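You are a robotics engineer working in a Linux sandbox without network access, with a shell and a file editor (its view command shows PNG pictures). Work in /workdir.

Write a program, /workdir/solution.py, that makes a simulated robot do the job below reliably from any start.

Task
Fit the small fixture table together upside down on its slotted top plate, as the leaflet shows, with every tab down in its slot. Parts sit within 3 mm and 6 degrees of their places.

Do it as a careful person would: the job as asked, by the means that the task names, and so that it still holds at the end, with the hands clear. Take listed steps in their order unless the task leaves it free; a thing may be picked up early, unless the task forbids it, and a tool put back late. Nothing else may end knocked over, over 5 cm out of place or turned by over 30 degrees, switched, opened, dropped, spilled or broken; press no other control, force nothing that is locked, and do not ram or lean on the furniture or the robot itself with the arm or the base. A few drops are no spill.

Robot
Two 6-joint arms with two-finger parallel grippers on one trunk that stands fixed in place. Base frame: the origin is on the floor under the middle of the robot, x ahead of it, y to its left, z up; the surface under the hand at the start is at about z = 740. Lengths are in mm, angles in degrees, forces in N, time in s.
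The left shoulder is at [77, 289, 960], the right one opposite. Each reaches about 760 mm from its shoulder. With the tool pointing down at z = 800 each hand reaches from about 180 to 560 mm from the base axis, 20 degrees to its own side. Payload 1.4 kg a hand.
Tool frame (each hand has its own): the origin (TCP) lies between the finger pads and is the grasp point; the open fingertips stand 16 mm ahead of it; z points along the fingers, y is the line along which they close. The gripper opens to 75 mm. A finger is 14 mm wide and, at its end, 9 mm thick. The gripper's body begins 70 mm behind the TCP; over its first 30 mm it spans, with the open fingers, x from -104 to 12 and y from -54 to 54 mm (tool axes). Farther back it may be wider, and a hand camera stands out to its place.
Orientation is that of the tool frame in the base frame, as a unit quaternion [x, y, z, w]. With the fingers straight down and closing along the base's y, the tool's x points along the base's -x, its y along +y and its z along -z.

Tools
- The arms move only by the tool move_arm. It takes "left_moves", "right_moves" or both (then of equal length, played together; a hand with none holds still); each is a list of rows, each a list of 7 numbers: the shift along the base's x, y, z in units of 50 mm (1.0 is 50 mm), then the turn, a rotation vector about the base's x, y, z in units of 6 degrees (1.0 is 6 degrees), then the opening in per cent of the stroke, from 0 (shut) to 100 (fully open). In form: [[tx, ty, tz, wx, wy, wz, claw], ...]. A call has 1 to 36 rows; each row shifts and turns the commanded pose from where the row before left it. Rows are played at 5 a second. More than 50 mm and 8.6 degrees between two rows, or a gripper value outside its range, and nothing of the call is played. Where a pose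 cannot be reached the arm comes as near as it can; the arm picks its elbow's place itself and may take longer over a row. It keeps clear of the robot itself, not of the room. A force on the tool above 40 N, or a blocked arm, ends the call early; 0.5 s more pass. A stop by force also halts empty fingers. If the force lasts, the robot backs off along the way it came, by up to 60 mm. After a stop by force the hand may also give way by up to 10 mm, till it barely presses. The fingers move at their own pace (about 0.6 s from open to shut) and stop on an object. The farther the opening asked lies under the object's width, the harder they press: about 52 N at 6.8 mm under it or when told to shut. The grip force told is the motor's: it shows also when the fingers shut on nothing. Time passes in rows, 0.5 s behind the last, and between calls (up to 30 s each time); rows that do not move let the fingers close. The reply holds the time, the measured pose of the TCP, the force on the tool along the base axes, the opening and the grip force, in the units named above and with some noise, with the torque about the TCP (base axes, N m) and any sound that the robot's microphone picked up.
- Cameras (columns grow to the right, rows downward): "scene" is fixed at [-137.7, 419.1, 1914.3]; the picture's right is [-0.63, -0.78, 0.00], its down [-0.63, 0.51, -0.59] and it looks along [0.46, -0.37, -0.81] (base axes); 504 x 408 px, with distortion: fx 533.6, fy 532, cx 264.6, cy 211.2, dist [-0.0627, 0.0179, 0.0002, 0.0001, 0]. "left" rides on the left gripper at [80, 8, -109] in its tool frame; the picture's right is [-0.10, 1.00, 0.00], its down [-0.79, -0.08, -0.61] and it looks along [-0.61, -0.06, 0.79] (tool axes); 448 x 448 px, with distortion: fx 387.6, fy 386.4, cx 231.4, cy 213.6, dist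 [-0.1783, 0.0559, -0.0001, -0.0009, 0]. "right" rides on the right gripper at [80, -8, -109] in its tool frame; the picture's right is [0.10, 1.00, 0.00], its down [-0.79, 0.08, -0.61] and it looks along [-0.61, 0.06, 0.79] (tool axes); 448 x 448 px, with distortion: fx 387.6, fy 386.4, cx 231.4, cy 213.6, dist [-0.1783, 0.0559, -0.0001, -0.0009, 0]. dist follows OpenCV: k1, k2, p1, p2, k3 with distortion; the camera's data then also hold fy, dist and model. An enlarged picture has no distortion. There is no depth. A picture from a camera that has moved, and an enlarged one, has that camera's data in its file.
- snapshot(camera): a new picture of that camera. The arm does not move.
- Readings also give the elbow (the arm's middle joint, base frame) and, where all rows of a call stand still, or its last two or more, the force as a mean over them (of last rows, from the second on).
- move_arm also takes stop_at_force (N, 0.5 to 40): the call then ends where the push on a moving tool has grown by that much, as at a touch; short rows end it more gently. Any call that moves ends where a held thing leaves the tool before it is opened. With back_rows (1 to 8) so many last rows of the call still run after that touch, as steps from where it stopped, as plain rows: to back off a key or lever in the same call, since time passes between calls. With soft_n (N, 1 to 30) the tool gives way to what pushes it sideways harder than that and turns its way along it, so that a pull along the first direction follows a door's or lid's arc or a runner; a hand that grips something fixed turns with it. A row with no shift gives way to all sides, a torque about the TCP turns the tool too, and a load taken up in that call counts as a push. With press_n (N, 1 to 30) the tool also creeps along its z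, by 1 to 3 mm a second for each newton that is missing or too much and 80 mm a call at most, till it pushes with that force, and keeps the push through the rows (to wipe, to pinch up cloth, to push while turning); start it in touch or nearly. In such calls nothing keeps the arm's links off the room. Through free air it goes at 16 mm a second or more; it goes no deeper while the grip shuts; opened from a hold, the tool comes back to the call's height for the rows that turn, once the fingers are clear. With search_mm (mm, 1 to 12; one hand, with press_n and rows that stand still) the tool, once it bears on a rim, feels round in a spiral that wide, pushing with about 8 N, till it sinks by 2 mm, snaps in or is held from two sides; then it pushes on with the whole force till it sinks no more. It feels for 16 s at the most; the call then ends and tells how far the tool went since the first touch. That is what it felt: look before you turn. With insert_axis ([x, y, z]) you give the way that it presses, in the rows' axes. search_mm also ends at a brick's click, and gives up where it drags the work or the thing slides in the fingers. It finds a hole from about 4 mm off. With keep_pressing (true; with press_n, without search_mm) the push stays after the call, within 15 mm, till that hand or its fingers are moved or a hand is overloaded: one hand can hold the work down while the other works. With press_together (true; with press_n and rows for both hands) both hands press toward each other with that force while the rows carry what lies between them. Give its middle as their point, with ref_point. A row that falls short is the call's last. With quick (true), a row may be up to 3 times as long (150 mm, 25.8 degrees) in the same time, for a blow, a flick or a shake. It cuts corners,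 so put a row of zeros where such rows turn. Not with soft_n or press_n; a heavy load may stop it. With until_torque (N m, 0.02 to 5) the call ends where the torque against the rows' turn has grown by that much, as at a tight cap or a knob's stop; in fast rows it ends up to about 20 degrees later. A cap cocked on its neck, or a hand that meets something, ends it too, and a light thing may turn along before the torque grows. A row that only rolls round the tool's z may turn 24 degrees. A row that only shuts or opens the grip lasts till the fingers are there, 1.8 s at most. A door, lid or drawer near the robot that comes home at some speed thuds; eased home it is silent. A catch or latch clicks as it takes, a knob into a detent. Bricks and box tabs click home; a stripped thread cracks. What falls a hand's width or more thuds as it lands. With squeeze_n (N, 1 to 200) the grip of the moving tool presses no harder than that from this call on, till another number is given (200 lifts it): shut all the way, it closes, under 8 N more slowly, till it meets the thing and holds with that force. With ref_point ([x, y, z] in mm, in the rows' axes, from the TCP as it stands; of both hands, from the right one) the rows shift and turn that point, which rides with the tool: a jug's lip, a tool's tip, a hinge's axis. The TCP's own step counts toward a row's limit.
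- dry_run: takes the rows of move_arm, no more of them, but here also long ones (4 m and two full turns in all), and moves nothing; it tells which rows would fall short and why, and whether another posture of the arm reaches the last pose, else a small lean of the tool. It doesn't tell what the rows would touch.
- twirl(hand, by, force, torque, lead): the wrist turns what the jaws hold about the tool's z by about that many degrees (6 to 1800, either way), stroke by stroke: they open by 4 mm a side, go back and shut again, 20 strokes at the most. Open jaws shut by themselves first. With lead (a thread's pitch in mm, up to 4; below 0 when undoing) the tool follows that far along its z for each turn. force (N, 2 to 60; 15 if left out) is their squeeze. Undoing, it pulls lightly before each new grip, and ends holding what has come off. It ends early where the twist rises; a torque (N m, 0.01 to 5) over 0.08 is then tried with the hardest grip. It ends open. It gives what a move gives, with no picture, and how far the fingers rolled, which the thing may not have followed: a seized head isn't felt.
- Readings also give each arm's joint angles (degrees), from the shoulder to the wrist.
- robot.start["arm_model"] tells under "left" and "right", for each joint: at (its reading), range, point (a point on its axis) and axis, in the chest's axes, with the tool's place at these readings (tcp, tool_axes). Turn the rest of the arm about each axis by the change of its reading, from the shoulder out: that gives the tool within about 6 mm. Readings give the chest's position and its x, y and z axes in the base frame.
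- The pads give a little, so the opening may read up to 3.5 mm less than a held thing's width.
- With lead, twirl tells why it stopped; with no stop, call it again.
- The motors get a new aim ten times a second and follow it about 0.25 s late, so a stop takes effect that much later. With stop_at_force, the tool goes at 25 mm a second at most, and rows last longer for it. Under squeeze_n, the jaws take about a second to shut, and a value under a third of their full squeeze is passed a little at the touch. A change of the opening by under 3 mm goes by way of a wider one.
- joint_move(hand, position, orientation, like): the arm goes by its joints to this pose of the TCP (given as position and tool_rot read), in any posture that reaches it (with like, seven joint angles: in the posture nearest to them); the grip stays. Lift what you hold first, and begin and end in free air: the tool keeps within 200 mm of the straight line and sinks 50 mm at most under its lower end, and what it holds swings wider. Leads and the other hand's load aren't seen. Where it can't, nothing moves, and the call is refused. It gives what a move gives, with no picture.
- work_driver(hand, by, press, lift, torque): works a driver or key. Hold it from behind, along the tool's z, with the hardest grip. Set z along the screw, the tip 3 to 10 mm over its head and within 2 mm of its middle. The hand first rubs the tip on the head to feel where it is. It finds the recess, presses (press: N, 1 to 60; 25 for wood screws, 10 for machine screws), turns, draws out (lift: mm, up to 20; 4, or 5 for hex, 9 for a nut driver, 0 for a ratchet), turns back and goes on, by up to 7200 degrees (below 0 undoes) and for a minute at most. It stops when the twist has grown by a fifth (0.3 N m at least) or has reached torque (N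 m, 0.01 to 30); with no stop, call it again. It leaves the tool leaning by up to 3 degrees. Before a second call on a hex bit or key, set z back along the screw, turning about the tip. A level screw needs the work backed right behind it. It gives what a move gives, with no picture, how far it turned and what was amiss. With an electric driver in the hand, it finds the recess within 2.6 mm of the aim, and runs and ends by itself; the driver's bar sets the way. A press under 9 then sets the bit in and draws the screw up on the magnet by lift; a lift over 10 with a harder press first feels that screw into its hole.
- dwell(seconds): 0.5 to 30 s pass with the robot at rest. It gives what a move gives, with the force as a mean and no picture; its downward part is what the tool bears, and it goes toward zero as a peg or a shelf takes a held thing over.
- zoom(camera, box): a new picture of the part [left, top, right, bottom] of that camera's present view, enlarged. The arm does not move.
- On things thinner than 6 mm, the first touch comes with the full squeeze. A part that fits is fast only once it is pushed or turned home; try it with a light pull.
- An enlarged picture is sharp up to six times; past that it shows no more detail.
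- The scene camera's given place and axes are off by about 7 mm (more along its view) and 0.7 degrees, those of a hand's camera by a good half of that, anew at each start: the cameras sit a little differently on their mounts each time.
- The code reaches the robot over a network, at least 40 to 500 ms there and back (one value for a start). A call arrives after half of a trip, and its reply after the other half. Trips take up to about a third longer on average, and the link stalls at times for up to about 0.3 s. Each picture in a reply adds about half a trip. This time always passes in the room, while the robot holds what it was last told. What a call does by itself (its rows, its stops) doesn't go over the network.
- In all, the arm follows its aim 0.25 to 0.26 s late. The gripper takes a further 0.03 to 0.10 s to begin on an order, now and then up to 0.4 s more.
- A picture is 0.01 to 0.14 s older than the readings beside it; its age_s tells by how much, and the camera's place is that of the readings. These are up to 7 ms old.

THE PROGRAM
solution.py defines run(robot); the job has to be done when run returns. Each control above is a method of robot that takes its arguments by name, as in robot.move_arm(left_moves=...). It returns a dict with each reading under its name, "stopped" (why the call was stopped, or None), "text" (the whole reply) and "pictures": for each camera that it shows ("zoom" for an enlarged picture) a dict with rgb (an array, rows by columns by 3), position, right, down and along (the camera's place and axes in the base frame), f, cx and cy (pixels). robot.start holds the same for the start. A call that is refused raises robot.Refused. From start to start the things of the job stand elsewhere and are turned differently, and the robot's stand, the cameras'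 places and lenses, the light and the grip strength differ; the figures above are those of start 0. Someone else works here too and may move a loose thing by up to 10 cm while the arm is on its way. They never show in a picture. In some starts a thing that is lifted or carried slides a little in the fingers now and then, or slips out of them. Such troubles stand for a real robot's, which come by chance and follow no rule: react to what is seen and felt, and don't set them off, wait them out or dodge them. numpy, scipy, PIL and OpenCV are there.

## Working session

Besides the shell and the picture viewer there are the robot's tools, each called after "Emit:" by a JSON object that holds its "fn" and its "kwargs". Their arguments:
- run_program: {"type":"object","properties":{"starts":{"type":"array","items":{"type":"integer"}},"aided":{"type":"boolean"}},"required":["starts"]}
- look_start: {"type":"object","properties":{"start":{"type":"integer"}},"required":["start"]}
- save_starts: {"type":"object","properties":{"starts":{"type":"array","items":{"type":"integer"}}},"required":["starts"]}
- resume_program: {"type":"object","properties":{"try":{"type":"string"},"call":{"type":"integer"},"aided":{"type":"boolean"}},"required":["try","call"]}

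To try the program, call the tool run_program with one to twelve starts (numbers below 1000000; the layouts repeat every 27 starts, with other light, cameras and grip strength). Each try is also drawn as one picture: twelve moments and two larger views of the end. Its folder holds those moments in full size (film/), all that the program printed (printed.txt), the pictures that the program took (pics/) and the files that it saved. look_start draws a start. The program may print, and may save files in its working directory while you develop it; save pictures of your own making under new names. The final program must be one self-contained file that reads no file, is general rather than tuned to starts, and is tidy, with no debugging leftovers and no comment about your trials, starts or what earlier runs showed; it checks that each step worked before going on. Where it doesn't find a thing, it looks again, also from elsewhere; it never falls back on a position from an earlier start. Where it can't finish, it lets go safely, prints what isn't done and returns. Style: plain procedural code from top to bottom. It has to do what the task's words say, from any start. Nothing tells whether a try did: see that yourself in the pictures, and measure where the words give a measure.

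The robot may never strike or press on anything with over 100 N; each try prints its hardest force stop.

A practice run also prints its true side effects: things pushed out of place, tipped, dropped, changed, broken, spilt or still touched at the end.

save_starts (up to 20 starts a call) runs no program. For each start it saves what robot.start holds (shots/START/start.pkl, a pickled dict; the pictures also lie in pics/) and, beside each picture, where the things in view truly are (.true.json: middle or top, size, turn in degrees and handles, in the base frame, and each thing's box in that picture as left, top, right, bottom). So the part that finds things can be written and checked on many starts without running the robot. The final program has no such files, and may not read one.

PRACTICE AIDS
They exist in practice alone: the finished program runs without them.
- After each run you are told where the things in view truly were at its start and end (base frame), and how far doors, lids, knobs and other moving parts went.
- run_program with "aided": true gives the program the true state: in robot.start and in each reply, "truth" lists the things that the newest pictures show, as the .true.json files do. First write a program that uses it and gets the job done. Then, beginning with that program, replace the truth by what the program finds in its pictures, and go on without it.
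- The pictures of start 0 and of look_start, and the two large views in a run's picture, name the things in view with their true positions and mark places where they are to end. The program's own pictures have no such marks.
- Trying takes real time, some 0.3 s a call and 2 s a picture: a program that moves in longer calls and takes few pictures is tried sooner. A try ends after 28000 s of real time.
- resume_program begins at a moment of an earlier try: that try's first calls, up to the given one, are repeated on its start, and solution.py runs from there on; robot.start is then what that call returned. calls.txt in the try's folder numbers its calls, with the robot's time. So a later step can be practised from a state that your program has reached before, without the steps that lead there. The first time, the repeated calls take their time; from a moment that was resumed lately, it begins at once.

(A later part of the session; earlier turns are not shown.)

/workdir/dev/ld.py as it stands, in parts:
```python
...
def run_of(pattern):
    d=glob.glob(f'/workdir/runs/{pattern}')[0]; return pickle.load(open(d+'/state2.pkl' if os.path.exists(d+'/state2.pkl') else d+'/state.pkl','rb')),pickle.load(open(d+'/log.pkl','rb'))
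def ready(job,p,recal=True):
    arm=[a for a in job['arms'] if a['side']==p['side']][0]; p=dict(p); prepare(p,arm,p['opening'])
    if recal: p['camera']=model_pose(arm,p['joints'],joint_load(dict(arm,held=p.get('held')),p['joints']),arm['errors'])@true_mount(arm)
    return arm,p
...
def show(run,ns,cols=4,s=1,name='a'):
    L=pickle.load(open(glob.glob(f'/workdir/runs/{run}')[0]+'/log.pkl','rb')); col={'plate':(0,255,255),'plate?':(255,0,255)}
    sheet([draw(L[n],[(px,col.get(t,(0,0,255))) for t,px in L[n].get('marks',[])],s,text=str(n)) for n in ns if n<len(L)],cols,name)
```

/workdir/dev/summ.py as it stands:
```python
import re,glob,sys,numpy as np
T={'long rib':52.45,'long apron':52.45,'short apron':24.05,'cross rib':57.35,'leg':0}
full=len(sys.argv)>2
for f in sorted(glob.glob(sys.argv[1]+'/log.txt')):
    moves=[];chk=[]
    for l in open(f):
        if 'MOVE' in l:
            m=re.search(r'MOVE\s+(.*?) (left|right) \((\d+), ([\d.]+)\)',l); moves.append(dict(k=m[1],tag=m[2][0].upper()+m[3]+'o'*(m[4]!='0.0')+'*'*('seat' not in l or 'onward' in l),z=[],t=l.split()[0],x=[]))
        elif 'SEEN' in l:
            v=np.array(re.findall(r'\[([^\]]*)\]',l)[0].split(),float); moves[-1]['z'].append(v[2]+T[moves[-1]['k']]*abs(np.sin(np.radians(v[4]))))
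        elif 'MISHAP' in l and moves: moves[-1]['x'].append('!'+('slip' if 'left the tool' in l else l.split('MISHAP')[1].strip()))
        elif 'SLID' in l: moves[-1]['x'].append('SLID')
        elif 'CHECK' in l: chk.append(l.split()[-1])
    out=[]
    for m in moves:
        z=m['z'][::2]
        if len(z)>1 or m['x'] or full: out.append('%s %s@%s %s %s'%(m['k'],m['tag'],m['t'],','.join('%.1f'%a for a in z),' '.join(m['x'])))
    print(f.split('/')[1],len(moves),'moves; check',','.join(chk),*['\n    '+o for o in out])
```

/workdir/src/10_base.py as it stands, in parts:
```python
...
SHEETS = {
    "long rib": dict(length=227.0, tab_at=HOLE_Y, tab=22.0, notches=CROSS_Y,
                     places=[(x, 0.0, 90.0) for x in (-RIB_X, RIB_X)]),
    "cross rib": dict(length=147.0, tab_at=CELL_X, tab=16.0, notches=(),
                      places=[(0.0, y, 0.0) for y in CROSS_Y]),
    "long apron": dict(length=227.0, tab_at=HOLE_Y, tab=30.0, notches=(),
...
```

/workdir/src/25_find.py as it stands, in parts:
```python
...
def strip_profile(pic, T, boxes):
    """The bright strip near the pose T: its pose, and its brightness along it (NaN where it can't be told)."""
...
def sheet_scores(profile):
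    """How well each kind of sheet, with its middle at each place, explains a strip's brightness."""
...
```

```bash
cd /workdir; python3 dev/summ.py 'runs/060*'; grep -h "closer\|TRACE" runs/060*/log.txt | cut -c1-200; cat runs/060*/printed.txt | head -20
```

```text
060_start256 19 moves; check 0
060_start263 16 moves; check 0
060_start264 15 moves; check 0
060_start265 16 moves; check 0
 155.5 closer #28 short apron [509.9 -42.7] [21.2 38.8 30.6 39.8] [11.5 69.1 29.  45.7]
 158.4 closer #29 short apron [ 500.6 -201.8] [36.2 43.6 44.3 44.3] [41.3 48.7 50.  50.3]
 160.5 closer #30 short apron [ 499.2 -241.6] [32.  46.  40.4 49.7] [28.8 49.3 38.1 70.2]
The table is put together.
The table is put together.
The table is put together.
The table is put together.
```

```bash
cd /workdir; cat dev/ld.py | head -40; python3 -c "
exec(open('dev/ld.py').read())
show('060_start256',[28,29,30],3,1.3)
"; sed -n '/^def strip_profile/,/^def sort_sheets/p' src/25_find.py
```

```text
import glob,pickle,sys,os,time
os.environ['OMP_NUM_THREADS']='1'
for f in sorted(glob.glob('/workdir/src/[1-8]*.py')): exec(compile(open(f).read(),f,'exec'))
np.set_printoptions(precision=2,suppress=True,linewidth=170)
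def start_of(i): return pickle.load(open(f'/workdir/shots/{i}/start.pkl','rb'))
def log_of(n): return pickle.load(open(glob.glob(f'/workdir/runs/{n:03d}_*/log.pkl')[0],'rb'))
def draw(pic,items,s=2,mask=False,text=''):
    im=cv2.resize(pic['rgb'][:,:,::-1],None,fx=s,fy=s,interpolation=cv2.INTER_CUBIC)
    if mask:
        cs,_=cv2.findContours(cv2.resize(pic['hidden'].astype(np.uint8),None,fx=s,fy=s,interpolation=0),cv2.RETR_LIST,cv2.CHAIN_APPROX_NONE); cv2.drawContours(im,cs,-1,(255,0,255),1)
    for px,col in items:
        for u in px:
            if np.isfinite(u).all(): cv2.circle(im,tuple((((u+.5)*s-.5)*8).astype(int).tolist()),8,col,-1,cv2.LINE_AA,3)
    if text: cv2.putText(im,text,(3,14),0,0.45,(0,255,255),1)
    return im
def sheet(ims,cols,name='a'):
    H=max(i.shape[0] for i in ims); W=max(i.shape[1] for i in ims); M=np.zeros((H*((len(ims)+cols-1)//cols),W*cols,3),np.uint8)
    for k,i in enumerate(ims): M[k//cols*H:k//cols*H+i.shape[0],k%cols*W:k%cols*W+i.shape[1]]=i
    cv2.imwrite(f'/workdir/view/{name}.png',M)
import json
def pic_of(run,name,arm=None,opening=5):
    f=glob.glob(f'/workdir/runs/{run}*/pics/{name}.json')[0]; p=json.load(open(f)); p['rgb']=cv2.imread(f[:-4]+'png')[:,:,::-1].copy()
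    if arm:
        prepare(p,arm,opening); p['read']=camera_pose(p)@inv(arm['mount']); p['camera']=to_true(arm,p['read'])@true_mount(arm)
    return p
def run_of(pattern):
    d=glob.glob(f'/workdir/runs/{pattern}')[0]; return pickle.load(open(d+'/state2.pkl' if os.path.exists(d+'/state2.pkl') else d+'/state.pkl','rb')),pickle.load(open(d+'/log.pkl','rb'))
def ready(job,p,recal=True):
    arm=[a for a in job['arms'] if a['side']==p['side']][0]; p=dict(p); prepare(p,arm,p['opening'])
    if recal: p['camera']=model_pose(arm,p['joints'],joint_load(dict(arm,held=p.get('held')),p['joints']),arm['errors'])@true_mount(arm)
    return arm,p
def NOTE(*a): pass
def show(run,ns,cols=4,s=1,name='a'):
    L=pickle.load(open(glob.glob(f'/workdir/runs/{run}')[0]+'/log.pkl','rb')); col={'plate':(0,255,255),'plate?':(255,0,255)}
    sheet([draw(L[n],[(px,col.get(t,(0,0,255))) for t,px in L[n].get('marks',[])],s,text=str(n)) for n in ns if n<len(L)],cols,name)
def strip_profile(pic, T, boxes):
    """The bright strip near the pose T: its pose, and its brightness along it (NaN where it can't be told)."""
    across, along = np.mgrid[-20:21, -240:241]
    points = carry(T, np.dstack([along, across, 0 * along]))
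    pixels = project(pic, carry(inv(pic["camera"]), points))
    seen = in_sight(pic, pixels[20]) & (np.linalg.norm(points[20] - pic["camera"][:3, 3], axis=1) < 700)
    seen &= unblocked(points[20], pic["camera"][:3, 3], boxes, 5)
    core = seen & (np.abs(along[0]) < 60)
    if core.sum() < 50:
        return None, None
    patch = sample(pic["colours"][2], pixels)
    strips, columns = np.clip(ridge(patch, 1), -0.05, 0.4), np.arange(481)
    lines = list(itertools.product(span(6, 0.5), span(0.05, 0.005)))
    rows = np.array([20 + offset + slope * along[0] for offset, slope in lines])
    scores = map_coordinates(strips, [rows, columns + 0 * rows], order=1)
    best = (np.maximum(scores, 0) * seen * np.exp(-(along[0] / 120) ** 2)).sum(1).argmax()
    red, blue = (map_coordinates(image, [rows[best], columns], order=1)
                 for image in (sample(pic["colours"][0], pixels), patch))
    if np.median(scores[best][core]) < 0.16 or np.median((blue / red)[core]) < 0.815:  # wood is not grey
        return None, np.where(seen, 0.0, np.nan)
    middle, left, right = (np.mean([map_coordinates(patch, [rows[best] + side + d, columns], order=1, mode="nearest")
                                    for d in (-1, 0, 1)], 0) for side in (0, -6, 6))
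    top = np.percentile(middle[core], 60)
    seen &= np.minimum(left, right) < 0.9 * top
    offset, slope = lines[best]
    return T @ shift(0, offset, 0, np.degrees(slope)), np.where(seen, np.minimum(middle / top, 1.08), np.nan)


def sheet_scores(profile):
    """How well each kind of sheet, with its middle at each place, explains a strip's brightness."""
    scores, bright = [], np.nan_to_num(np.clip(profile - 0.85, -0.2, 0.05))
    for sheet in SHEETS.values():
        half = sheet["length"] / 2
        score = np.convolve(bright, np.ones(int(sheet["length"])), "same") / 25
        for s in (-1, 1):
            inside, outside = (np.mean([np.roll(profile, -int(s * (half + side * d))) for d in (1.5, 2.5, 3.5, 4.5)], 0)
                               for side in (-1, 1))
            score += np.nan_to_num(np.minimum(inside - outside, 0.2))
        for x in sheet["notches"]:
            notch, beside = (np.mean([np.roll(profile, -int(round(x + d))) for d in ds], 0)
                             for ds in ((-2, -1, 0, 1, 2), (-10, -8, 8, 10)))
            score += np.nan_to_num(np.minimum(beside - notch, 0.15) - 0.03)
        scores.append(score)
    return cv2.blur(np.array(scores), (3, 1))


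def find_sheets(pics, boxes):
    """The sheets that stand in their racks in these pictures: for each, its score and pose as each kind."""
    sheets, tried = [], []
    for _, T in sorted([guess for pic in pics for guess in sheet_guesses(pic)], key=lambda guess: -guess[0]):
        if any((np.abs(carry(inv(other), T[:3, 3])[:2]) < [reach, 22]).all() for other, reach in tried):
            continue
        views = [(np.linalg.norm(pic["camera"][:3, 3] - T[:3, 3]), *strip_profile(pic, T, boxes))
                 for pic in nearest_views(pics, T[:3, 3], 4)]
        views = [view for view in views if view[2] is not None]
        good = [view for view in views if view[1] is not None]
        tried.append((T, 40))
        if good and 2 * len(good) >= len(views) + (len(views) == 2):
            scores = sum(sheet_scores(profile) / distance ** 3 for distance, _, profile in good)
            scores = scores[:, 150:331] / sum(1 / view[0] ** 3 for view in good)
            if scores.max() > 0.2:
                sheets.append({kind: (row.max(), good[0][1] @ shift(row.argmax() - 90, 0, 0))
                               for kind, row in zip(SHEETS, scores)})
                kind = list(SHEETS)[scores.max(1).argmax()]
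                tried.append((sheets[-1][kind][1], SHEETS[kind]["length"] / 2 + 40))
    return sheets


def sort_sheets(sheets, kinds, known, missed):
```

View /workdir/view/a.png

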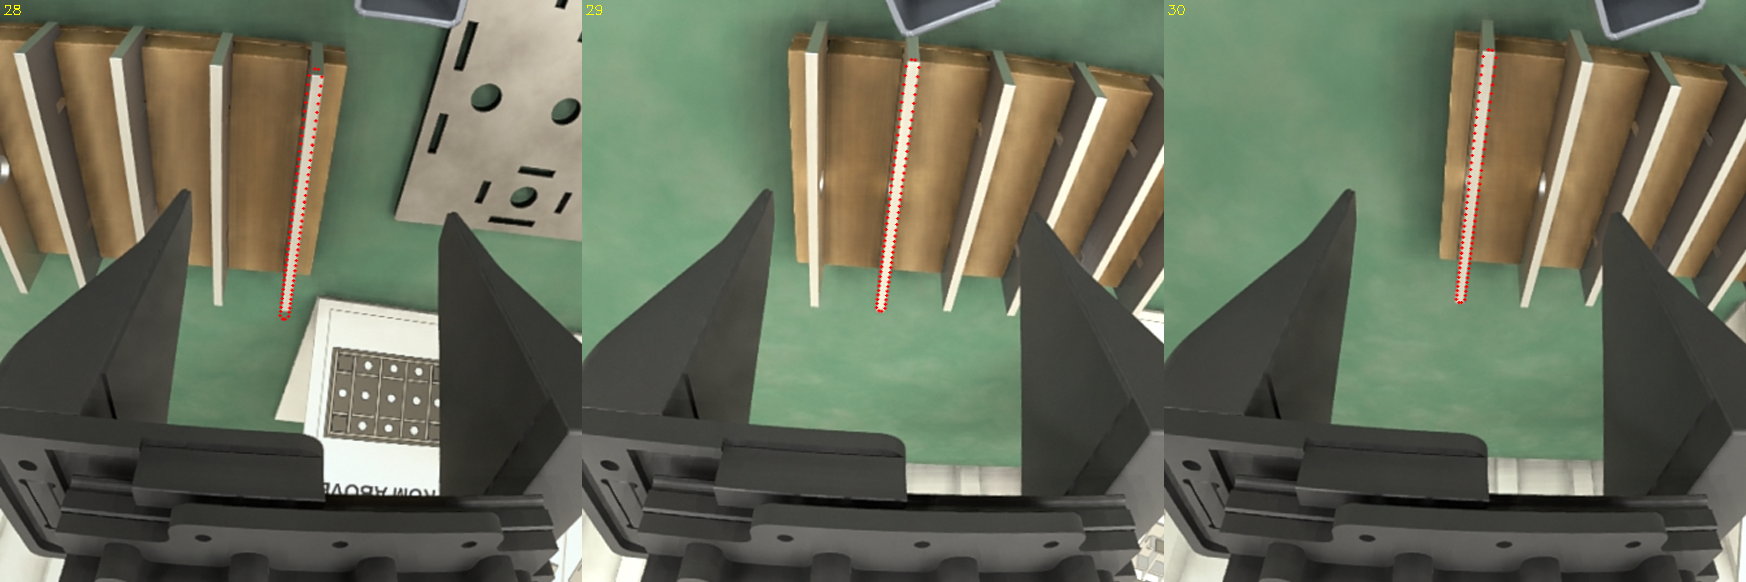

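```bash
cd /workdir; cat > /tmp/t.py <<'EOF'
exec(open('dev/ld.py').read())
import matplotlib; matplotlib.use('Agg')
EOF
cat > /tmp/t.py <<'EOF'
exec(open('dev/ld.py').read())
job,L=run_of('060_start256')
print({k:(v['length'],v['notches']) for k,v in SHEETS.items()})
for n,xy in ((28,(509.9,-42.7)),(29,(500.6,-201.8)),(30,(499.2,-241.6))):
    arm,p=ready(job,L[n],False)
    g=min(job['grooves'],key=lambda T:np.linalg.norm(T[:2,3]-xy))
    T,prof=strip_profile(p,g,[])
    print(n,g[:3,3],(100*sheet_scores(prof)[:,150:331].max(1)))
    print(np.round(prof[160:200:2]*100), '\n', np.round(prof[280:330:2]*100))
EOF
python3 /tmp/t.py
```

```text
{'long rib': (227.0, (-78.67, -26.22, 26.22, 78.67)), 'cross rib': (147.0, ()), 'long apron': (227.0, ()), 'short apron': (157.0, ())}
28 [507.89 -42.66 787.5 ] [11.49 69.11 29.03 45.75]
[68. 68. 68. 86. 98. 98. 98. 99. 99. 99. 99. 99. 99. 99. 99. 99. 99. 99. 99. 99.] 
 [101. 101. 101. 101. 101. 101. 101. 101. 101. 102. 101. 101. 101. 101. 101. 101.  96.  79.  74.  74.  74.  74.  74.  74.  73.]
29 [ 501.58 -200.8   787.5 ] [31.19 49.38 39.81 70.29]
[ 75. 101. 100.  99.  99.  99.  99.  99.  99.  99.  99. 100. 100. 100. 100. 100. 100. 101. 101. 101.] 
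 [100. 100. 100. 100. 100. 100. 100. 100. 100. 100. 100. 100. 101. 101. 100. 100. 100. 101. 100.  90.  80.  79.  80.  80.  80.]
30 [ 500.31 -239.65  787.5 ] [28.11 49.25 37.48 70.16]
[ 72.  99.  98.  98.  98.  98.  98.  99.  99.  99.  99. 100. 100. 100. 100. 100. 101. 100. 100. 101.] 
 [100. 100. 100. 100. 100. 100. 100. 100. 100. 100. 100. 100. 100. 100. 100. 100. 100. 100.  99.  89.  80.  79.  79.  79.  79.]
```

```bash
cd /workdir; python3 dev/final.py /tmp/final.py >/dev/null; sed -n '1,455p' /tmp/final.py
```

```text
"""Fits the fixture table together upside down on its slotted top plate.

The hand cameras find the plate and the parts, and the plate serves to learn the errors of both arms.
In the leaflet's order each part is looked at, taken, felt into its seat with the soft joints, and looked
at again to see that it is all the way down. A part that has slipped or fallen is found and stood up again.
Lengths are in mm, angles in degrees, forces in N; a pose is a 4 x 4 matrix.
"""
import itertools
import re
from functools import lru_cache

import cv2
import numpy as np
from scipy.ndimage import gaussian_filter1d, map_coordinates
from scipy.optimize import least_squares, linear_sum_assignment
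from scipy.spatial.transform import Rotation

# ---------------------------------------------------------------- the kit (mm)
# Plate frame: origin in the middle of its upper face, y along its long side.
# Sheet frame: origin in the middle of the upper edge, x along the sheet, z up.
# Leg frame: origin in the middle of the upper rim.
BENCH = 740.0
PLATE = (170.0, 250.0, 6.0)
THICK, BODY, TAB, SLOT = 4.8, 35.5, 5.5, 5.2
RACK_TOP, GROOVE = BENCH + 47.5, 13.5  # the upper edge of a sheet in its rack, and how deep it stands in it
LEG, LEG_HIGH, LEG_WALL = 32.0, 90.0, 2.5
RIB_X, APRON_X, END_Y = 38.65, 76.06, 116.11
CROSS_Y = (-78.67, -26.22, 26.22, 78.67)
CELL_X, CELL_Y, HOLE_Y, HOLE_R = 57.35, 97.39, 52.45, 8.05
SHEETS = {
    "long rib": dict(length=227.0, tab_at=HOLE_Y, tab=22.0, notches=CROSS_Y,
                     places=[(x, 0.0, 90.0) for x in (-RIB_X, RIB_X)]),
    "cross rib": dict(length=147.0, tab_at=CELL_X, tab=16.0, notches=(),
                      places=[(0.0, y, 0.0) for y in CROSS_Y]),
    "long apron": dict(length=227.0, tab_at=HOLE_Y, tab=30.0, notches=(),
                       places=[(x, 0.0, 90.0) for x in (-APRON_X, APRON_X)]),
    "short apron": dict(length=157.0, tab_at=24.05, tab=24.0, notches=(),
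                        places=[(0.0, y, 0.0) for y in (-END_Y, END_Y)]),
}
HOLES = np.array([(x, y) for x in (-CELL_X, 0, CELL_X) for y in (-HOLE_Y, 0, HOLE_Y)]
                 + [(0, -CELL_Y), (0, CELL_Y)])
KINDS = [*SHEETS, "leg"]  # in the leaflet's order
MASS = {"long rib": 0.3, "cross rib": 0.2, "long apron": 0.29, "short apron": 0.21, "leg": 0.2}

HANDS = ("left", "right")
WIDE_OPEN = 75.0
JOINTS = [0, 1, 3, 4, 5, 6]
STIFFNESS = np.array([80.0, 80.0, 80.0, 10.0, 10.0, 10.0])  # of the joints, N m / rad
BENT = 44.0  # an elbow that is straighter than this has to move slowly for the readings to hold
# Ways to grip: how far the hand leans over the part, and how far from its middle it holds it.
GRIPS = [(tilt, 0.0) for tilt in (5, 12, 20, 28, 35, 42, 48)]
LONG_GRIPS = GRIPS[:5] + [(tilt, HOLE_Y) for tilt in (20, 28, 35, 42, 48)]
LYING_GRIP = (-50, 0.0)  # for a leg that lies: the hand leans back once the leg stands
PINCH_AT = 55.0  # how far from its middle a sheet that lies is taken
MARGIN = 3.0  # the room to leave between the fingers and other things, for a start, when taking a part that lies
HAND_OVER = np.array([385.0, 195.0, 940.0])  # where the left hand takes a sheet from the right one
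TRAVEL_HEIGHT = BENCH + 125.0
STAND = (180.0, 470.0, 872.0)  # the front, side and top of the room that a hand can't enter
# Sections of a finger: tool z, its x from and to, and its thickness.
FINGER = np.array([(-62, -103, 7, 29), (-45, -80, 7, 24), (-25, -52, 6, 15), (-10, -35, 6, 9),
                   (0, -24, 6, 7), (16, -7, 6, 3)])
FINGERTIPS = np.array([(6.0, -39.0, 16.0), (6.0, 39.0, 16.0)])


class Mishap(Exception):
    """A step did not go as it should."""


# ---------------------------------------------------------------- poses
def turn(x):
    """Pose from a shift (mm) and a rotation vector (degrees)."""
    T = np.eye(4)
    T[:3, :3] = cv2.Rodrigues(np.radians(np.array(x[3:6], float)))[0]
    T[:3, 3] = x[:3]
    return T


def shift(x, y, z, yaw=0.0):
    return turn([x, y, z, 0, 0, yaw])


def twist(T):
    """Shift and rotation vector of a pose."""
    return np.r_[T[:3, 3], Rotation.from_matrix(T[:3, :3]).as_rotvec(degrees=True)]


def inv(T):
    out = np.eye(4)
    out[:3, :3] = T[:3, :3].T
    out[:3, 3] = -T[:3, :3].T @ T[:3, 3]
    return out


def carry(T, points):
    return np.asarray(points, float) @ T[:3, :3].T + T[:3, 3]


def yaw_of(T):
    return np.degrees(np.arctan2(T[1, 0], T[0, 0]))


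def level(T, z):
    """The pose T set upright at the height z."""
    return shift(T[0, 3], T[1, 3], z, yaw_of(T))


def grid(*sides, step=7.0):
    """Points that fill a box given by the two ends of each of its sides."""
    ticks = [np.linspace(a, b, int(np.ceil((b - a) / step)) + 1) for a, b in sides]
    return np.stack(np.meshgrid(*ticks), -1).reshape(-1, 3)


def frame(axes, origin):
    T = np.eye(4)
    u, _, vt = np.linalg.svd(np.column_stack(axes))
    T[:3, :3] = u @ vt
    T[:3, 3] = origin
    return T


def tool_pose(x, y, z, yaw=0.0, tilt=0.0):
    """Fingers down, leaning by tilt towards the heading yaw; they close across it."""
    return shift(x, y, z, yaw) @ turn([0, 0, 0, 0, 180 - tilt, 0])


def read_pose(reply, side):
    T = np.eye(4)
    T[:3, :3] = Rotation.from_quat(reply[side + "_tool_rot"]).as_matrix()
    T[:3, 3] = reply[side + "_position"]
    return T


def camera_pose(pic):
    return frame([pic["right"], pic["down"], pic["along"]], pic["position"])


# ---------------------------------------------------------------- arm model
# Unknown errors of an arm: joint zeros, give of the joints under load, place of the arm's base,
# seat of the camera. The numbers are how large each is expected to be (degrees and mm).
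ERROR_SPREAD = np.r_[[2.5] * 6, [1.5] * 4, 5, 5, 3, 0.5, 0.5, 0.5, 2.5, 2.5, 5.5, 0.3, 0.3, 0.3]


def make_arm(start, side):
    model, chest = start["arm_model"][side], np.array(start["chest position"])
    axes = np.array(model["axis"])[JOINTS]
    pose = read_pose(start, side)
    arm = dict(side=side, at=np.array(model["at"])[JOINTS], range=np.array(model["range"])[JOINTS],
               points=np.array(model["point"])[JOINTS] + chest,
               axes=axes / np.linalg.norm(axes, axis=1)[:, None],
               home=frame(model["tool_axes"], model["tcp"] + chest),
               mount=inv(pose) @ camera_pose(start["pictures"][side]),
               opening=WIDE_OPEN, errors=np.zeros(len(ERROR_SPREAD)), sights=[], tips=None, held=None, parked=False)
    arm["aim"] = inverse(arm, pose)
    return arm


def forward(arm, q):
    """Tool pose as read, and a point and the axis of each joint, at the joint angles q."""
    M, points, axes = np.eye(4), [], []
    for p, w, angle in zip(arm["points"], arm["axes"], np.radians(q - arm["at"])):
        points.append(M[:3, :3] @ p + M[:3, 3])
        axes.append(M[:3, :3] @ w)
        E = np.eye(4)
        E[:3, :3] = cv2.Rodrigues(w * angle)[0]
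        E[:3, 3] = p - E[:3, :3] @ p
        M = M @ E
    return M @ arm["home"], np.array(points), np.array(axes)


def inverse(arm, T):
    """Joint angles at which the tool is read at T, with the elbow up, or None."""
    heading, sign = bearing(arm, carry(T, [-44, 0, -200])), arm["axes"][0][2]
    roll = (heading - yaw_of(T)) % 360 - 180
    q = np.array([sign * heading, 45, 65, 65, 90, sign * np.clip(roll, -115, 115)])
    for _ in range(20):
        F, points, axes = forward(arm, q)
        miss = np.r_[T[:3, 3] - F[:3, 3], 200 * cv2.Rodrigues(T[:3, :3] @ F[:3, :3].T)[0][:, 0]]
        if np.abs(miss).max() < 0.02:
            return q
        J = np.vstack([np.cross(axes, F[:3, 3] - points).T, 200 * axes.T])
        step = np.degrees(np.linalg.solve(J.T @ J + 25 * np.eye(6), J.T @ miss))
        q = q + step * min(1, 20 / np.abs(step).max())
        q[2] = max(q[2], 15)
    return None


def bearing(arm, point):
    """The heading from the arm's base to a point."""
    way = np.asarray(point)[:2] - arm["points"][0][:2]
    return np.degrees(np.arctan2(way[1], way[0]))


def joint_load(arm, q):
    """How much the hand and what it holds weigh on the four middle joints."""
    T, points, axes = forward(arm, q)
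    mass = MASS[arm["held"]["kind"]] if arm["held"] else 0.0
    levers = [np.cross(carry(T, c) - points, [0, 0, -1]) for c in ([-44, 0, -120], [0, 0, 10])]
    return ((levers[0] + 0.25 * mass * levers[1]) * axes).sum(1)[1:5] / 400


def model_pose(arm, q, load, errors):
    give = np.r_[0, (errors[6:10] + [0.5, 2, 2, 0.5]) * load, 0]
    base = shift(*arm["points"][0])
    return base @ turn(errors[10:16]) @ inv(base) @ forward(arm, q + errors[:6] + give)[0]


def true_pose(arm, q):
    """Where the tool truly is when its joints read q."""
    return model_pose(arm, q, joint_load(arm, q), arm["errors"])


def true_mount(arm):
    return arm["mount"] @ turn(arm["errors"][16:])


def joints_for(arm, T):
    """What the joints have to read for the tool to be truly at T, or None."""
    q = inverse(arm, shift(*(20 * (arm["points"][1] - T[:3, 3]) / np.linalg.norm(arm["points"][1] - T[:3, 3]))) @ T)
    for _ in range(3):
        if q is not None:
            q = inverse(arm, forward(arm, q)[0] @ inv(true_pose(arm, q)) @ T)
    return q


def off_stand(T):
    """How far the hand is, at the tool pose T, from the room that the robot keeps for its stand."""
    x, y, z = carry(T, [(87, 0, -119), (0, 45, -30), (0, -45, -30), (-104, 0, -70)]).T
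    return np.max([x - STAND[0], np.abs(y) - STAND[1], z - STAND[2]], 0).min()


def slack(arm, q):
    """How far the arm is from its limits (degrees or mm): the joints' ends, a stretched elbow, the robot itself."""
    if q is None:
        return -99.0
    low = np.maximum(arm["range"][:, 0], [-180, -180, 25, -180, -180, -180])
    T, points, _ = forward(arm, q)
    shoulder = np.linalg.norm(carry(T, [90, 0, -120]) - points[1]) - 74
    return min((q - low).min(), (arm["range"][:, 1] - q).min(), shoulder, off_stand(T))


def at_ease(arm, T):
    """Whether the arm holds the tool pose T with room to spare and a well bent elbow."""
    q = joints_for(arm, T)
    return slack(arm, q) > 4 and q[2] > BENT - 5


# ---------------------------------------------------------------- pictures
def project(pic, points):
    """Pixels of points given in the camera's frame."""
    depth = np.maximum(points[..., 2], 1.0)
    x, y = np.clip(points[..., 0] / depth, -1.3, 1.3), np.clip(points[..., 1] / depth, -1.3, 1.3)
    k1, k2, p1, p2, k3 = pic.get("dist", np.zeros(5))
    r2 = x * x + y * y
    gain = 1 + r2 * (k1 + r2 * (k2 + r2 * k3))
    u = x * gain + 2 * p1 * x * y + p2 * (r2 + 2 * x * x)
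    v = y * gain + 2 * p2 * x * y + p1 * (r2 + 2 * y * y)
    return np.stack([pic["f"] * u + pic["cx"], pic.get("fy", pic["f"]) * v + pic["cy"]], -1)


def rays(pic, pixels):
    """Directions, in the camera's frame, in which these pixels look."""
    K = np.array([[pic["f"], 0, pic["cx"]], [0, pic.get("fy", pic["f"]), pic["cy"]], [0, 0, 1]])
    flat = cv2.undistortPoints(np.array(pixels, float).reshape(-1, 1, 2), K, np.array(pic.get("dist", np.zeros(5))))
    return np.c_[flat[:, 0], np.ones(len(flat))]


def on_plane(pic, camera, pixels, z):
    """Points at the height z that these pixels show."""
    way = rays(pic, pixels) @ camera[:3, :3].T
    return camera[:3, 3] + way * ((z - camera[2, 3]) / np.minimum(way[:, 2], -1e-3))[:, None]


def sample(image, pixels, order=1):
    return map_coordinates(image, [pixels[..., 1], pixels[..., 0]], order=order, mode="nearest")


def gripper_mask(arm, pic, opening):
    """The pixels that the gripper hides from its own camera."""
    mask = np.zeros(pic["rgb"].shape[:2], np.uint8)
    to_camera = inv(true_mount(arm))
    wide = max(54, opening / 2 + 30)
    solids = [[(x, y, z) for x in (-20, 8) for y in np.linspace(-wide, wide, 8) for z in (-61, -85)]]
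    for s in (-1, 1):
        for low, high in zip(FINGER[:-1], FINGER[1:]):
            solids.append([(x, s * (opening / 2 + y), z) for z, back, front, thick in (low, high)
                           for x in (back, front) for y in (0, thick)])
    for corners in solids:
        pixels = project(pic, carry(to_camera, corners))
        cv2.fillConvexPoly(mask, cv2.convexHull(pixels.round().astype(np.int32)), 1)
    return cv2.dilate(mask, np.ones((9, 9), np.uint8)) > 0


def prepare(pic, arm, opening):
    """Adds the smoothed colours, their gradients and the gripper's mask to a picture."""
    colours = cv2.GaussianBlur(np.sqrt(pic["rgb"].astype(np.float32) + 10), (0, 0), 0.7) * 20
    pic["colours"] = np.moveaxis(colours, 2, 0)
    soft = cv2.GaussianBlur(colours, (0, 0), 1.3)
    gx, gy = cv2.Sobel(soft, -1, 1, 0) / 8, cv2.Sobel(soft, -1, 0, 1) / 8
    pic["slopes"] = np.dstack([gx[..., 0], gy[..., 0], (gx * gx).mean(2), (gx * gy).mean(2), (gy * gy).mean(2)])
    pic["hidden"] = gripper_mask(arm, pic, opening) if arm else np.zeros(colours.shape[:2], bool)
    return pic


# ---------------------------------------------------------------- edge models
# An edge model has a row for each point on an edge: the point, the edge's direction, the way
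# across it, and 1 where the picture is known to get brighter that way (else 0).
def line(a, b, across, step, signed=0):
    a, b = np.array(a, float), np.array(b, float)
    length = np.linalg.norm(b - a)
    count = max(2, int(round(length / step)))
    share = (np.arange(count) + 0.5) / count
    return np.c_[a + share[:, None] * (b - a), np.tile(np.r_[(b - a) / length, across, signed], (count, 1))]


def rectangle(x, y, z, long_x, long_y, step, sense=1, signed=0, trim=0.8):
    a, b, rows = long_x / 2, long_y / 2, []
    for s in (-1, 1):
        rows.append(line((x + s * a, y - b + trim, z), (x + s * a, y + b - trim, z), (s * sense, 0, 0), step, signed))
        rows.append(line((x - a + trim, y + s * b, z), (x + a - trim, y + s * b, z), (0, s * sense, 0), step, signed))
    return np.vstack(rows)


def moved(T, model):
    return np.c_[carry(T, model[:, :3]), model[:, 3:6] @ T[:3, :3].T, model[:, 6:9] @ T[:3, :3].T, model[:, 9]]


def plate_model():
    rows = [rectangle(0, 0, 0, *PLATE[:2], 9, sense=-1, signed=1)]
    for sheet in SHEETS.values():
        for x, y, yaw in sheet["places"]:
            for s in (-1, 1):
                slot = rectangle(s * sheet["tab_at"], 0, 0, sheet["tab"] + 0.4, SLOT, 5, signed=1, trim=1.2)
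                rows.append(moved(shift(x, y, 0, yaw), slot))
    for x, y in HOLES:
        for angle in np.arange(12) * np.pi / 6:
            c, s = np.cos(angle), np.sin(angle)
            rows.append([[x + HOLE_R * c, y + HOLE_R * s, 0, -s, c, 0, c, s, 0, 1]])
    return np.vstack(rows)


PLATE_MODEL = plate_model()


def top_model(kind, step=4):
    """The outline of a part's upper face."""
    if kind == "leg":
        return np.vstack([rectangle(0, 0, 0, LEG, LEG, step / 2, sense=-1, trim=3.5),
                          rectangle(0, 0, 0, LEG - 2 * LEG_WALL, LEG - 2 * LEG_WALL, step / 2, signed=1, trim=2)])
    sheet = SHEETS[kind]
    cuts = [-sheet["length"] / 2] + [x + s * (SLOT / 2 + 1.0) for x in sheet["notches"] for s in (-1, 1)]
    cuts.append(sheet["length"] / 2)
    return np.vstack([rectangle((a + b) / 2, 0, 0, b - a, 4.6 if sheet["notches"] else 5.1, step, sense=-1, trim=1.0)
                      for a, b in zip(cuts[::2], cuts[1::2])])


def box_of(kind, T):
    """A part as a box: the pose of its middle and its half sizes."""
    size = (LEG, LEG, LEG_HIGH) if kind == "leg" else (SHEETS[kind]["length"], THICK, BODY)
    return T @ shift(0, 0, -size[2] / 2), np.array(size) / 2


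def unblocked(points, eye, boxes, margin=1.2):
    """Which points the eye sees past these boxes."""
    free = np.ones(len(points), bool)
    for T, half in boxes:
        a, b = carry(inv(T), points), carry(inv(T), eye)
        with np.errstate(divide="ignore", invalid="ignore"):
            t = (np.array([-1, 1])[:, None, None] * (half + margin) - a) / (b - a)
        free &= np.maximum(t.min(0).max(1), 0) > np.minimum(t.max(0).min(1), 1)
    return free


def in_sight(pic, pixels, border=4):
    rows, columns = pic["hidden"].shape
    inside = (pixels >= border).all(-1) & (pixels < [columns - border, rows - border]).all(-1)
    return inside & ~sample(pic["hidden"], pixels, 0)


def edge_pixels(pic, T, model):
    """Pixels of a model at the pose T (camera frame), the normals there, and how the pixels follow the pose."""
    points = model[:, :3]
    pixels = project(pic, carry(T, points))
    along = project(pic, carry(T, points + 0.1 * model[:, 3:6])) - pixels
    normal = along[:, ::-1] * [1, -1] / (np.linalg.norm(along, axis=1)[:, None] + 1e-9)
    across = project(pic, carry(T, points + 0.1 * model[:, 6:9])) - pixels
    normal *= np.where((across * normal).sum(1) < 0, -1, 1)[:, None]
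    follow = np.stack([project(pic, carry(T @ turn(0.01 * e), points)) - pixels for e in np.eye(6)], 2) / 0.01
    return pixels, normal, follow


def search(pic, T, model, spans):
    """Tries shifts and turns of the model about its origin; spans holds the values for each of the six."""
    pixels, normal, follow = edge_pixels(pic, T, model)
    tries = np.array(list(itertools.product(*spans)), np.float32)
    nx, ny = normal.T.astype(np.float32)
    rows, columns = pic["hidden"].shape
    slopes = np.where(pic["hidden"][..., None], 0, pic["slopes"])
    slopes[[0, -1]] = slopes[:, [0, -1]] = 0
    scores = []
    for chunk in np.array_split(tries, len(tries) // 500 + 1):
        u = np.clip(pixels[:, 0] + chunk @ follow[:, 0].T + 0.5, 0, columns - 1).astype(int)
        v = np.clip(pixels[:, 1] + chunk @ follow[:, 1].T + 0.5, 0, rows - 1).astype(int)
        g = slopes[v, u]
        either = np.sqrt(np.maximum(g[..., 2] * nx * nx + 2 * g[..., 3] * nx * ny + g[..., 4] * ny * ny, 0))
        sideways = np.sqrt(np.maximum(g[..., 2] + g[..., 4] - either ** 2, 0))
        strength = np.where(model[:, 9] > 0, g[..., 0] * nx + g[..., 1] * ny, either)
        scores.append(np.sqrt(np.clip(strength - sideways, 0, 16)).sum(1))
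    return T @ turn(tries[np.concatenate(scores).argmax()])


def find_edges(pic, pixels, normal, signed, reach):
    """How far along each normal the nearest clear edge lies, and whether there is one."""
    steps = np.arange(-reach - 1, reach + 1.01, 0.5)
    spots = pixels[:, None] + steps[None, :, None] * normal[:, None]
    along = normal[:, None, ::-1] * [1, -1]
    profile = np.array([sample(c, spots - along) + sample(c, spots + along) for c in pic["colours"]]) / 2
    slope = 2 * gaussian_filter1d(profile, 1.0, axis=2, order=1, mode="nearest")
    strength = np.where(signed[:, None] > 0, slope[0], np.sqrt((slope ** 2).mean(0)))
    tops = (strength[:, 1:-1] >= strength[:, :-2]) & (strength[:, 1:-1] > strength[:, 2:]) & (strength[:, 1:-1] > 2.5)
    merit = tops * np.sqrt(np.abs(strength[:, 1:-1])) * np.exp(-(steps[1:-1] / reach) ** 2)
    k, i = merit.argmax(1) + 1, np.arange(len(pixels))
    a, b, c = strength[i, k - 1], strength[i, k], strength[i, k + 1]
    return steps[k] + 0.25 * (a - c) / np.minimum(a - 2 * b + c, -1e-6), merit.max(1) > 0


def refine(pic, T, model, prior, spread, reaches=(4, 3, 2, 2)):
    """Pulls the pose T (camera frame) onto the picture's edges, kept near prior by spread.

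    Returns the pose, the share of the model's visible points that lie on an edge, their number,
    and how uncertain each of the pose's six numbers is left."""
    weights = np.diag(1 / np.array(spread, float) ** 2)
    for reach in reaches:
        pixels, normal, follow = edge_pixels(pic, T, model)
        seen = in_sight(pic, pixels)
        if seen.sum() < 4:
            return prior, 0.0, 0, np.array(spread, float)
        miss, found = find_edges(pic, pixels[seen], normal[seen], model[seen, 9], reach)
        J = np.einsum("ij,ijk->ik", normal[seen], follow[seen])
        x, back = np.zeros(6), twist(inv(T) @ prior)
        for scale in (reach / 2, reach / 4, 0.5, 0.5):
            w = found / (1 + ((miss - J @ x) / scale) ** 2) / 0.8 ** 2
            H = J.T @ (w[:, None] * J) + weights
            x = np.linalg.solve(H, J.T @ (w * miss) + weights @ back)
        T = T @ turn(x)
    good = found & (np.abs(miss - J @ x) < 1.0)
    return T, good.mean(), int(good.sum()), np.sqrt(np.diag(np.linalg.inv(H)))


def span(reach, step):
    return np.arange(-reach, reach + step / 2, step) if reach else [0.0]


# ---------------------------------------------------------------- finding things
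def lay_flat(pic, z, step, channel):
    """One colour of a picture laid on the level z (rows along y), what of it is seen, and its first corner."""
```

```bash
cd /workdir; cat src/50_plan.py src/60_pick.py | grep -v "NOTE("
```

```text
# ---------------------------------------------------------------- planning
def seats_of(kind):
    """Where the parts of a kind belong, in the plate's frame."""
    if kind == "leg":
        return [shift(x, y, LEG_HIGH) for x in (-CELL_X, CELL_X) for y in (-CELL_Y, CELL_Y)]
    return [shift(x, y, BODY, yaw) for x, y, yaw in SHEETS[kind]["places"]]


def free_seats(job, kind):
    taken = [part["seat"] for part in job["fitted"] + job["loose"] if part["seat"] is not None]
    return [seat for seat in seats_of(kind) if all(np.linalg.norm(seat[:3, 3] - other[:3, 3]) > 1 for other in taken)]


def fitted_boxes(job):
    return [box_of(part["kind"], job["plate"] @ part["seat"]) for part in job["fitted"]]


def loose_boxes(job, but=None):
    return [box_of(part["kind"], part["pose"]) for part in job["loose"] if part is not but]


def standing_boxes(job):
    return loose_boxes(job) + fitted_boxes(job)


def grip_pose(kind, grip):
    """The tool in the frame of a part, set off so that the slanted pads lie evenly over the place to hold."""
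    tilt, back = grip
    if kind == "leg":
        return tool_pose(0.35 * tilt - 8 if tilt > 0 else 3, 0, -18, 0, tilt)
    return tool_pose(min(0.6 * tilt - 14, 3) - back, 0, -6.5, 0, tilt)


def width_of(kind):
    return LEG if kind == "leg" else THICK


def stance(job, arm, part, pose, grip, margin):
    """The best way for an arm to hold a part at a pose with this grip: its cost, the pose turned so
    that the hand faces along its x, and the loose legs that are in the way. margin is reach to spare."""
    kind, best = part["kind"], (np.inf, None, [])
    others = [other for other in job["loose"] if other is not part]
    fixed = fitted_boxes(job) + [box_of(other["kind"], other["pose"]) for other in others if other["kind"] != "leg"]
    for yaw in range(0, 360, 90 if kind == "leg" else 180):
        A = pose @ shift(0, 0, 0, yaw)
        roll = abs((yaw_of(A) - bearing(arm, A[:3, 3]) + 180) % 360 - 180)
        T = A @ grip_pose(kind, grip)
        beyond = shift(*carry(shift(0, 0, 0, bearing(arm, A[:3, 3])), [margin, 0, 50]))
        room = slack(arm, joints_for(arm, beyond @ T)) if roll < 125 - min(grip[0], 0) / 2 else -1
        if room < 0 or off_stand(T) < 8:
            continue
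        hand = carry(T, hand_points(width_of(kind) + 20))
        bulk = hand[np.linalg.norm(hand - A[:3, 3], axis=1) > 60]
        if gap(hand, fixed) < 2 or gap(bulk, fixed) < 7 or bulk[:, 2].min() < BENCH + 28:
            continue
        hand = np.vstack([hand, carry(A, part_points(kind))])
        gaps = [(gap(hand, [box_of("leg", leg["pose"])]), leg) for leg in others if leg["kind"] == "leg"]
        cost = 1.5 * max(0, 12 - room) + roll / 30
        cost += sum(14 if d < job["berth"] else np.clip(20 - d, 0, 13) for d, _ in gaps)
        cost += 30 * (kind == "leg" and grip[0] > 36 and not off_plate(job, A))  # the camera would look over the plate
        if cost < best[0]:
            best = (cost, A, [leg for d, leg in gaps if d < job["berth"]])
    return best


def handiest(options):
    """The pose of the best of these stances that has no leg in its way, or None."""
    free = [(cost, pose) for cost, pose, blockers in options if not blockers]
    return min(free, key=lambda option: option[0])[1] if free else None


def stances(job, part, pose, margin):
    grips = LONG_GRIPS if part["kind"].startswith("long") else GRIPS
    return {(i, grip): stance(job, arm, part, pose, grip, margin)
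            for i, arm in enumerate(job["arms"]) for grip in grips}


def best_move(job, part, takes, puts):
    """The best way to bring a part from one pose to another in one grip, from the stances at both."""
    costs = {(i, (tilt, back)): takes[i, (tilt, back)][0] + puts[i, (tilt, back)][0]
             + 0.3 * abs(tilt - 20) + 1.5 * max(0, tilt - 36) + back / 5
             + 6 * job["failed"].count((part["kind"], HANDS[i], (tilt, back))) for i, (tilt, back) in takes}
    i, grip = key = min(costs, key=costs.get)
    return dict(cost=costs[key], part=part, arm=job["arms"][i], grip=grip, source=takes[key][1], goal=puts[key][1],
                blockers=takes[key][2] + puts[key][2], seat=None, onward=False)


def resting_places(job, part):
    """Where a part could be set down: a sheet in an empty groove, a leg on the bare bench, clear of the work."""
    if part["kind"] != "leg":
        sheets = [other["pose"][:3, 3] for other in job["loose"] if other["kind"] != "leg"]
        return [pose for pose in job["grooves"] if all(abs(carry(inv(pose), place)[1]) > 15 for place in sheets)]
    boxes = loose_boxes(job, part) + [(job["plate"], np.array(PLATE) / 2)]
    spots = [spot for spot in job["bare"] if gap([(*spot, BENCH + 20)], boxes) > 48]
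    return [shift(*spot, BENCH + LEG_HIGH, 0) for spot in spots if np.linalg.norm(spot - part["pose"][:2, 3]) > 30]


def relay(job, part, takes, puts):
    """The first half of the best way to bring a part to a seat by way of another seat or a resting place."""
    places = [(pose, None) for pose in resting_places(job, part)]
    if part["kind"] != "leg":
        places += [(job["plate"] @ seat, seat) for seat in free_seats(job, part["kind"])]
    places.sort(key=lambda place: max(np.linalg.norm(place[0][:2, 3] - arm["points"][0][:2]) for arm in job["arms"]))
    best = dict(cost=np.inf)
    for pose, seat in places[:8]:
        there = stances(job, part, pose, 3 if seat is None else 10)
        first, second = best_move(job, part, takes, there), best_move(job, part, there, puts)
        if first["cost"] + second["cost"] + 22 < best["cost"]:
            best = dict(first, cost=first["cost"] + second["cost"] + 22, seat=seat, onward=True)
    return best


def clear_away(job, leg, move):
    """A move that takes a leg out of the way of the hand and the part in another move."""
    takes = stances(job, leg, leg["pose"], 0)
    hand = carry(grip_pose(move["part"]["kind"], move["grip"]), hand_points(WIDE_OPEN)[::5])
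    swept = np.vstack([carry(move[end], hand) for end in ("source", "goal")])
    places = [pose for pose in resting_places(job, leg) if gap(swept, [box_of("leg", pose)]) > 35]
    racks = [box_of(part["kind"], part["pose"]) for part in job["loose"] if part["kind"] != "leg"]
    places.sort(key=lambda pose: np.linalg.norm(pose[:3, 3] - leg["pose"][:3, 3]) / 4
                - min(gap([pose[:3, 3]], racks + [(job["plate"], np.array(PLATE) / 2)]), 130))
    moves = [best_move(job, leg, takes, stances(job, leg, pose, 3)) for pose in places[:10]]
    return min(moves, key=lambda option: option["cost"], default=dict(cost=np.inf))


def plan_move(job, kind):
    """What to move next so that a part of this kind gets into its seat, or None."""
    parts, seats = [part for part in job["loose"] if part["kind"] == kind], free_seats(job, kind)
    takes = [stances(job, part, part["pose"], 0) for part in parts]
    puts = [stances(job, parts[0], job["plate"] @ seat, 3 if kind == "cross rib" else 10) for seat in seats]
    moves = [[dict(best_move(job, part, take, put), seat=seat) for seat, put in zip(seats, puts)]
             for part, take in zip(parts, takes)]
    costs = np.minimum([[move["cost"] for move in row] for row in moves], 100)
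    if kind == "leg":  # far cells first, and for them first the legs that stand behind the plate
        behind = np.array([part["pose"][0, 3] > job["plate"][0, 3] + 40 for part in parts])
        far = np.array([(job["plate"] @ seat)[0, 3] > job["plate"][0, 3] for seat in seats])
        pairs = sorted(zip(*linear_sum_assignment(costs + 25 * np.outer(behind, ~far))),
                       key=lambda pair: (not far[pair[1]], not behind[pair[0]], -costs[pair]))
    else:
        pairs = sorted(zip(*linear_sum_assignment(costs)),
                       key=lambda pair: (parts[pair[0]]["seat"] is None, -costs[pair]))
    for i, j in pairs:
        move = moves[i][j]
        if move["cost"] > 24 and not parts[i]["onward"]:
            move = min(move, relay(job, parts[i], takes[i], puts[j]), key=lambda option: option["cost"])
        for _ in range(3):
            if move["cost"] < np.inf and move["blockers"]:
                move = clear_away(job, move["blockers"][0], move)
        if move["cost"] < np.inf and not move["blockers"]:
            return move
    return None


def next_move(job, kind):
    """The next move for a kind of part; the hand passes loose legs more closely only if it has to."""
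    if all(part["kind"] != kind for part in job["loose"]):
        raise Mishap(f"no {kind} is to be seen")
    for berth in (11, 5, 1):
        job["berth"] = berth
        move = plan_move(job, kind)
        if move:
            return move
    raise Mishap(f"no way was found to bring a {kind} to its seat")


# ---------------------------------------------------------------- taking and letting go
def face(pose, like, kind):
    """The pose of a part, turned by its symmetry to head as nearly as it can like another."""
    part = 90 if kind == "leg" else 180
    return pose @ shift(0, 0, 0, part * round((yaw_of(like) - yaw_of(pose)) / part))


def view_of(arm, kind, pose, headings):
    """A tool pose from which the hand's camera sees the whole top of a part at this pose, or None."""
    back, up = (35, 75) if kind == "leg" else (SHEETS[kind]["length"] / 2 - 12, 95)
    pose = level(pose, pose[2, 3])
    for farther, tilt in ((0, 10), (30, 16), (65, 22), (100, 28), (-20, 3), (-45, 0)):
        views = [pose @ shift(0, 0, 0, heading) @ tool_pose(-back - farther, 0, up, 0, tilt) for heading in headings]
        T = max(views, key=lambda view: slack(arm, joints_for(arm, view)))
        if at_ease(arm, T):
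            return T
    return within_reach(arm, pose @ tool_pose(-back, 0, up, 0, 18))


def go_to_view(job, arm, kind, pose, headings):
    T = view_of(arm, kind, pose, headings)
    if T is None:
        raise Mishap(f"the {arm['side']} arm can't get a view of a {kind}")
    travel(job, arm, T, WIDE_OPEN)


def find_in_seat(job, pic, kind, seat, least=0.6):
    """Where a picture shows a part that is in its seat or stands higher in it, or None."""
    T, model = job["plate"] @ seat, top_model(kind)
    model = model[unblocked(carry(T @ shift(0, 0, 2), model[:, :3]), pic["camera"][:3, 3], fitted_boxes(job))]
    spread = [0.6, 0.6, 6, 0.3, 0.3, 0.3] if kind == "leg" else [0.3, 0.3, 6, 0.2, 4, 0.1]
    for heights, pitches in (([0], [0]), (span(6, 1) + 6, span(4, 1)), (span(12, 1) + 24, span(2, 1))):
        prior = inv(pic["camera"]) @ T @ shift(0, 0, np.mean(heights))
        spans = [[0], [0], heights - np.mean(heights), [0], [0] if kind == "leg" else pitches, [0]]
        prior = search(pic, prior, model, spans)
        seen, share, count, _ = refine(pic, prior, model, prior, spread, (2, 2, 2))
        if share > least and count > 15:
            return pic["camera"] @ seen
    return None


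def find_loose(job, pic, part, expected):
    """Where a close picture shows a part that is expected on the bench or in a rack, or None."""
    kind, others = part["kind"], loose_boxes(job, part) + fitted_boxes(job)
    if kind == "leg":
        fits = [fit_top(pic, kind, expected @ shift(0, 0, 0, yaw), 8, others) for yaw in (-12, 0, 12)]
        fit, share = max(fits, key=lambda fit: fit[1])
        poses = [level(fit, BENCH + LEG_HIGH)] if share > 0.7 else find_legs([pic])
        pose = next((T for T in poses if np.linalg.norm(T[:3, 3] - expected[:3, 3]) < 15), None)
    else:
        pose = place_sheet(pic, kind, expected, others)
    if pose is None:
        return None
    fit, share = fit_top(pic, kind, pose, 3, others)
    return fit if share > 0.5 else pose


def inspect(job, arm, part, expected):
    """Looks at a loose part from close by, if need be from several sides, and notes its pose."""
    kind, seat = part["kind"], part["seat"]
    for headings in ((0,), (-15, 15)) if seat is None else ((-25, 25), (-10, 10), (-45, 45)):
        go_to_view(job, arm, kind, expected, headings)
        pic = look(job, arm)
        if seat is None:
            pose = find_loose(job, pic, part, expected)
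        else:
            pose = find_in_seat(job, pic, kind, seat, 0.7) if see_plate(job, arm, pic) else None
        if pose is not None:
            part["pose"] = face(pose, expected, kind)
            return
    strike_off(job, part)
    job["missed"].append((kind, expected[:3, 3]))
    raise Mishap(f"a {kind} is not where it was")


def strike_off(job, part):
    job["loose"] = [other for other in job["loose"] if other is not part]


def held_model(kind):
    """The edges by which a part is seen in the hand."""
    if kind != "leg":
        end = -SHEETS[kind]["length"] / 2
        ends = [line((end, s * THICK / 2, -30), (end, s * THICK / 2, -5), (0, -s, 0), 1) for s in (-1, 1)]
        return np.vstack([top_model(kind, 3)] + ends)
    edge, low = LEG / 2, -LEG_HIGH
    return np.vstack([top_model(kind), line((-edge, -12, low), (-edge, 12, low), (0, 0, -1), 2)])


def see_held(arm, pic, least):
    """Corrects where the held part sits before the camera, if a picture shows this share of its edges."""
    held, model = arm["held"], held_model(arm["held"]["kind"])
    pic = dict(pic, hidden=np.arange(448)[:, None] + np.zeros(448) > 345)
    if held["kind"] == "leg":
        spans, spread = [span(1, 0.5), span(1, 0.5), span(12, 0.5), [0], [0], [0]], [0.7, 0.7, 5, 0.2, 0.3, 0.3]
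    else:
        spans, spread = [[0], span(1.5, 0.25), [0], [0], [0], span(0.5, 0.25)], [0.1, 0.7, 0.1, 0.1, 0.1, 0.2]
    prior = held["taken"]
    seen, share, count, _ = refine(pic, search(pic, prior, model, spans), model, prior, spread, (3, 2, 2))
    if share > least:
        held["seen"] = seen


def holds(job, arm, width):
    return width - 4 < opening_now(job, arm) < width + 2.5


def pick(job, arm, move):
    """Takes the part of a move in the hand; it has just been seen."""
    part = move["part"]
    kind, grip = part["kind"], grip_pose(part["kind"], move["grip"])
    T = part["pose"] @ grip
    travel(job, arm, shift(0, 0, 44 if kind == "leg" else 32) @ T, width_of(kind) + 20)
    if kind == "leg" and part["seat"] is None:
        pic = look(job, arm)
        fit, share = fit_top(pic, kind, part["pose"], 3)
        if fit is not None and share < 0.3:
            raise Mishap("a leg is no longer under the hand")
    steer(job, arm, [(aim_for(arm, shift(0, 0, 30) @ T), 2), (aim_for(arm, shift(0, 0, 2) @ T), 4)], rest=1)
    if np.abs(step_between(T, where(job, arm))[:3]).max() > 6:
        settle(job, arm, shift(0, 0, 2) @ T)
        steer(job, arm, [(aim_for(arm, shift(0, 0, 2) @ T), 2)], rest=2)
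    if np.abs(step_between(T, where(job, arm))[:3]).max() > 9:
        raise Mishap(f"the fingers did not get down over a {kind}")
    settle(job, arm, shift(0, 0, 2) @ T)
    steer(job, arm, [(aim_for(arm, T), 1)])
    set_claw(job, arm, 0.0)
    if not holds(job, arm, width_of(kind)):
        raise Mishap(f"the fingers closed on no {kind}")
    pic = look(job, arm)
    off = twist(grip @ inv(pic["camera"] @ inv(true_mount(arm))) @ part["pose"])
    seen = inv(grip @ true_mount(arm)) @ turn(off * [1, 0, 1, 0, 1, 0])
    arm["held"] = dict(kind=kind, width=width_of(kind), move=move, taken=seen, seen=seen)
    see_held(arm, pic, 0.4)
    strike_off(job, part)


def let_go(job, arm):
    """Takes the load off the joints, opens the fingers a little and lifts the hand clear."""
    arm["held"], q = None, joints_now(job, arm)
    steer(job, arm, [(q, 2)])
    if arm["opening"] == 0:
        set_claw(job, arm, min(opening_now(job, arm) + 12.5, WIDE_OPEN))
    way = [joints_for(arm, shift(0, 0, height) @ true_pose(arm, q)) for height in (12, 26, 40, 52)]
    steer(job, arm, [(q, 2) for q in way if slack(arm, q) > -3])
```

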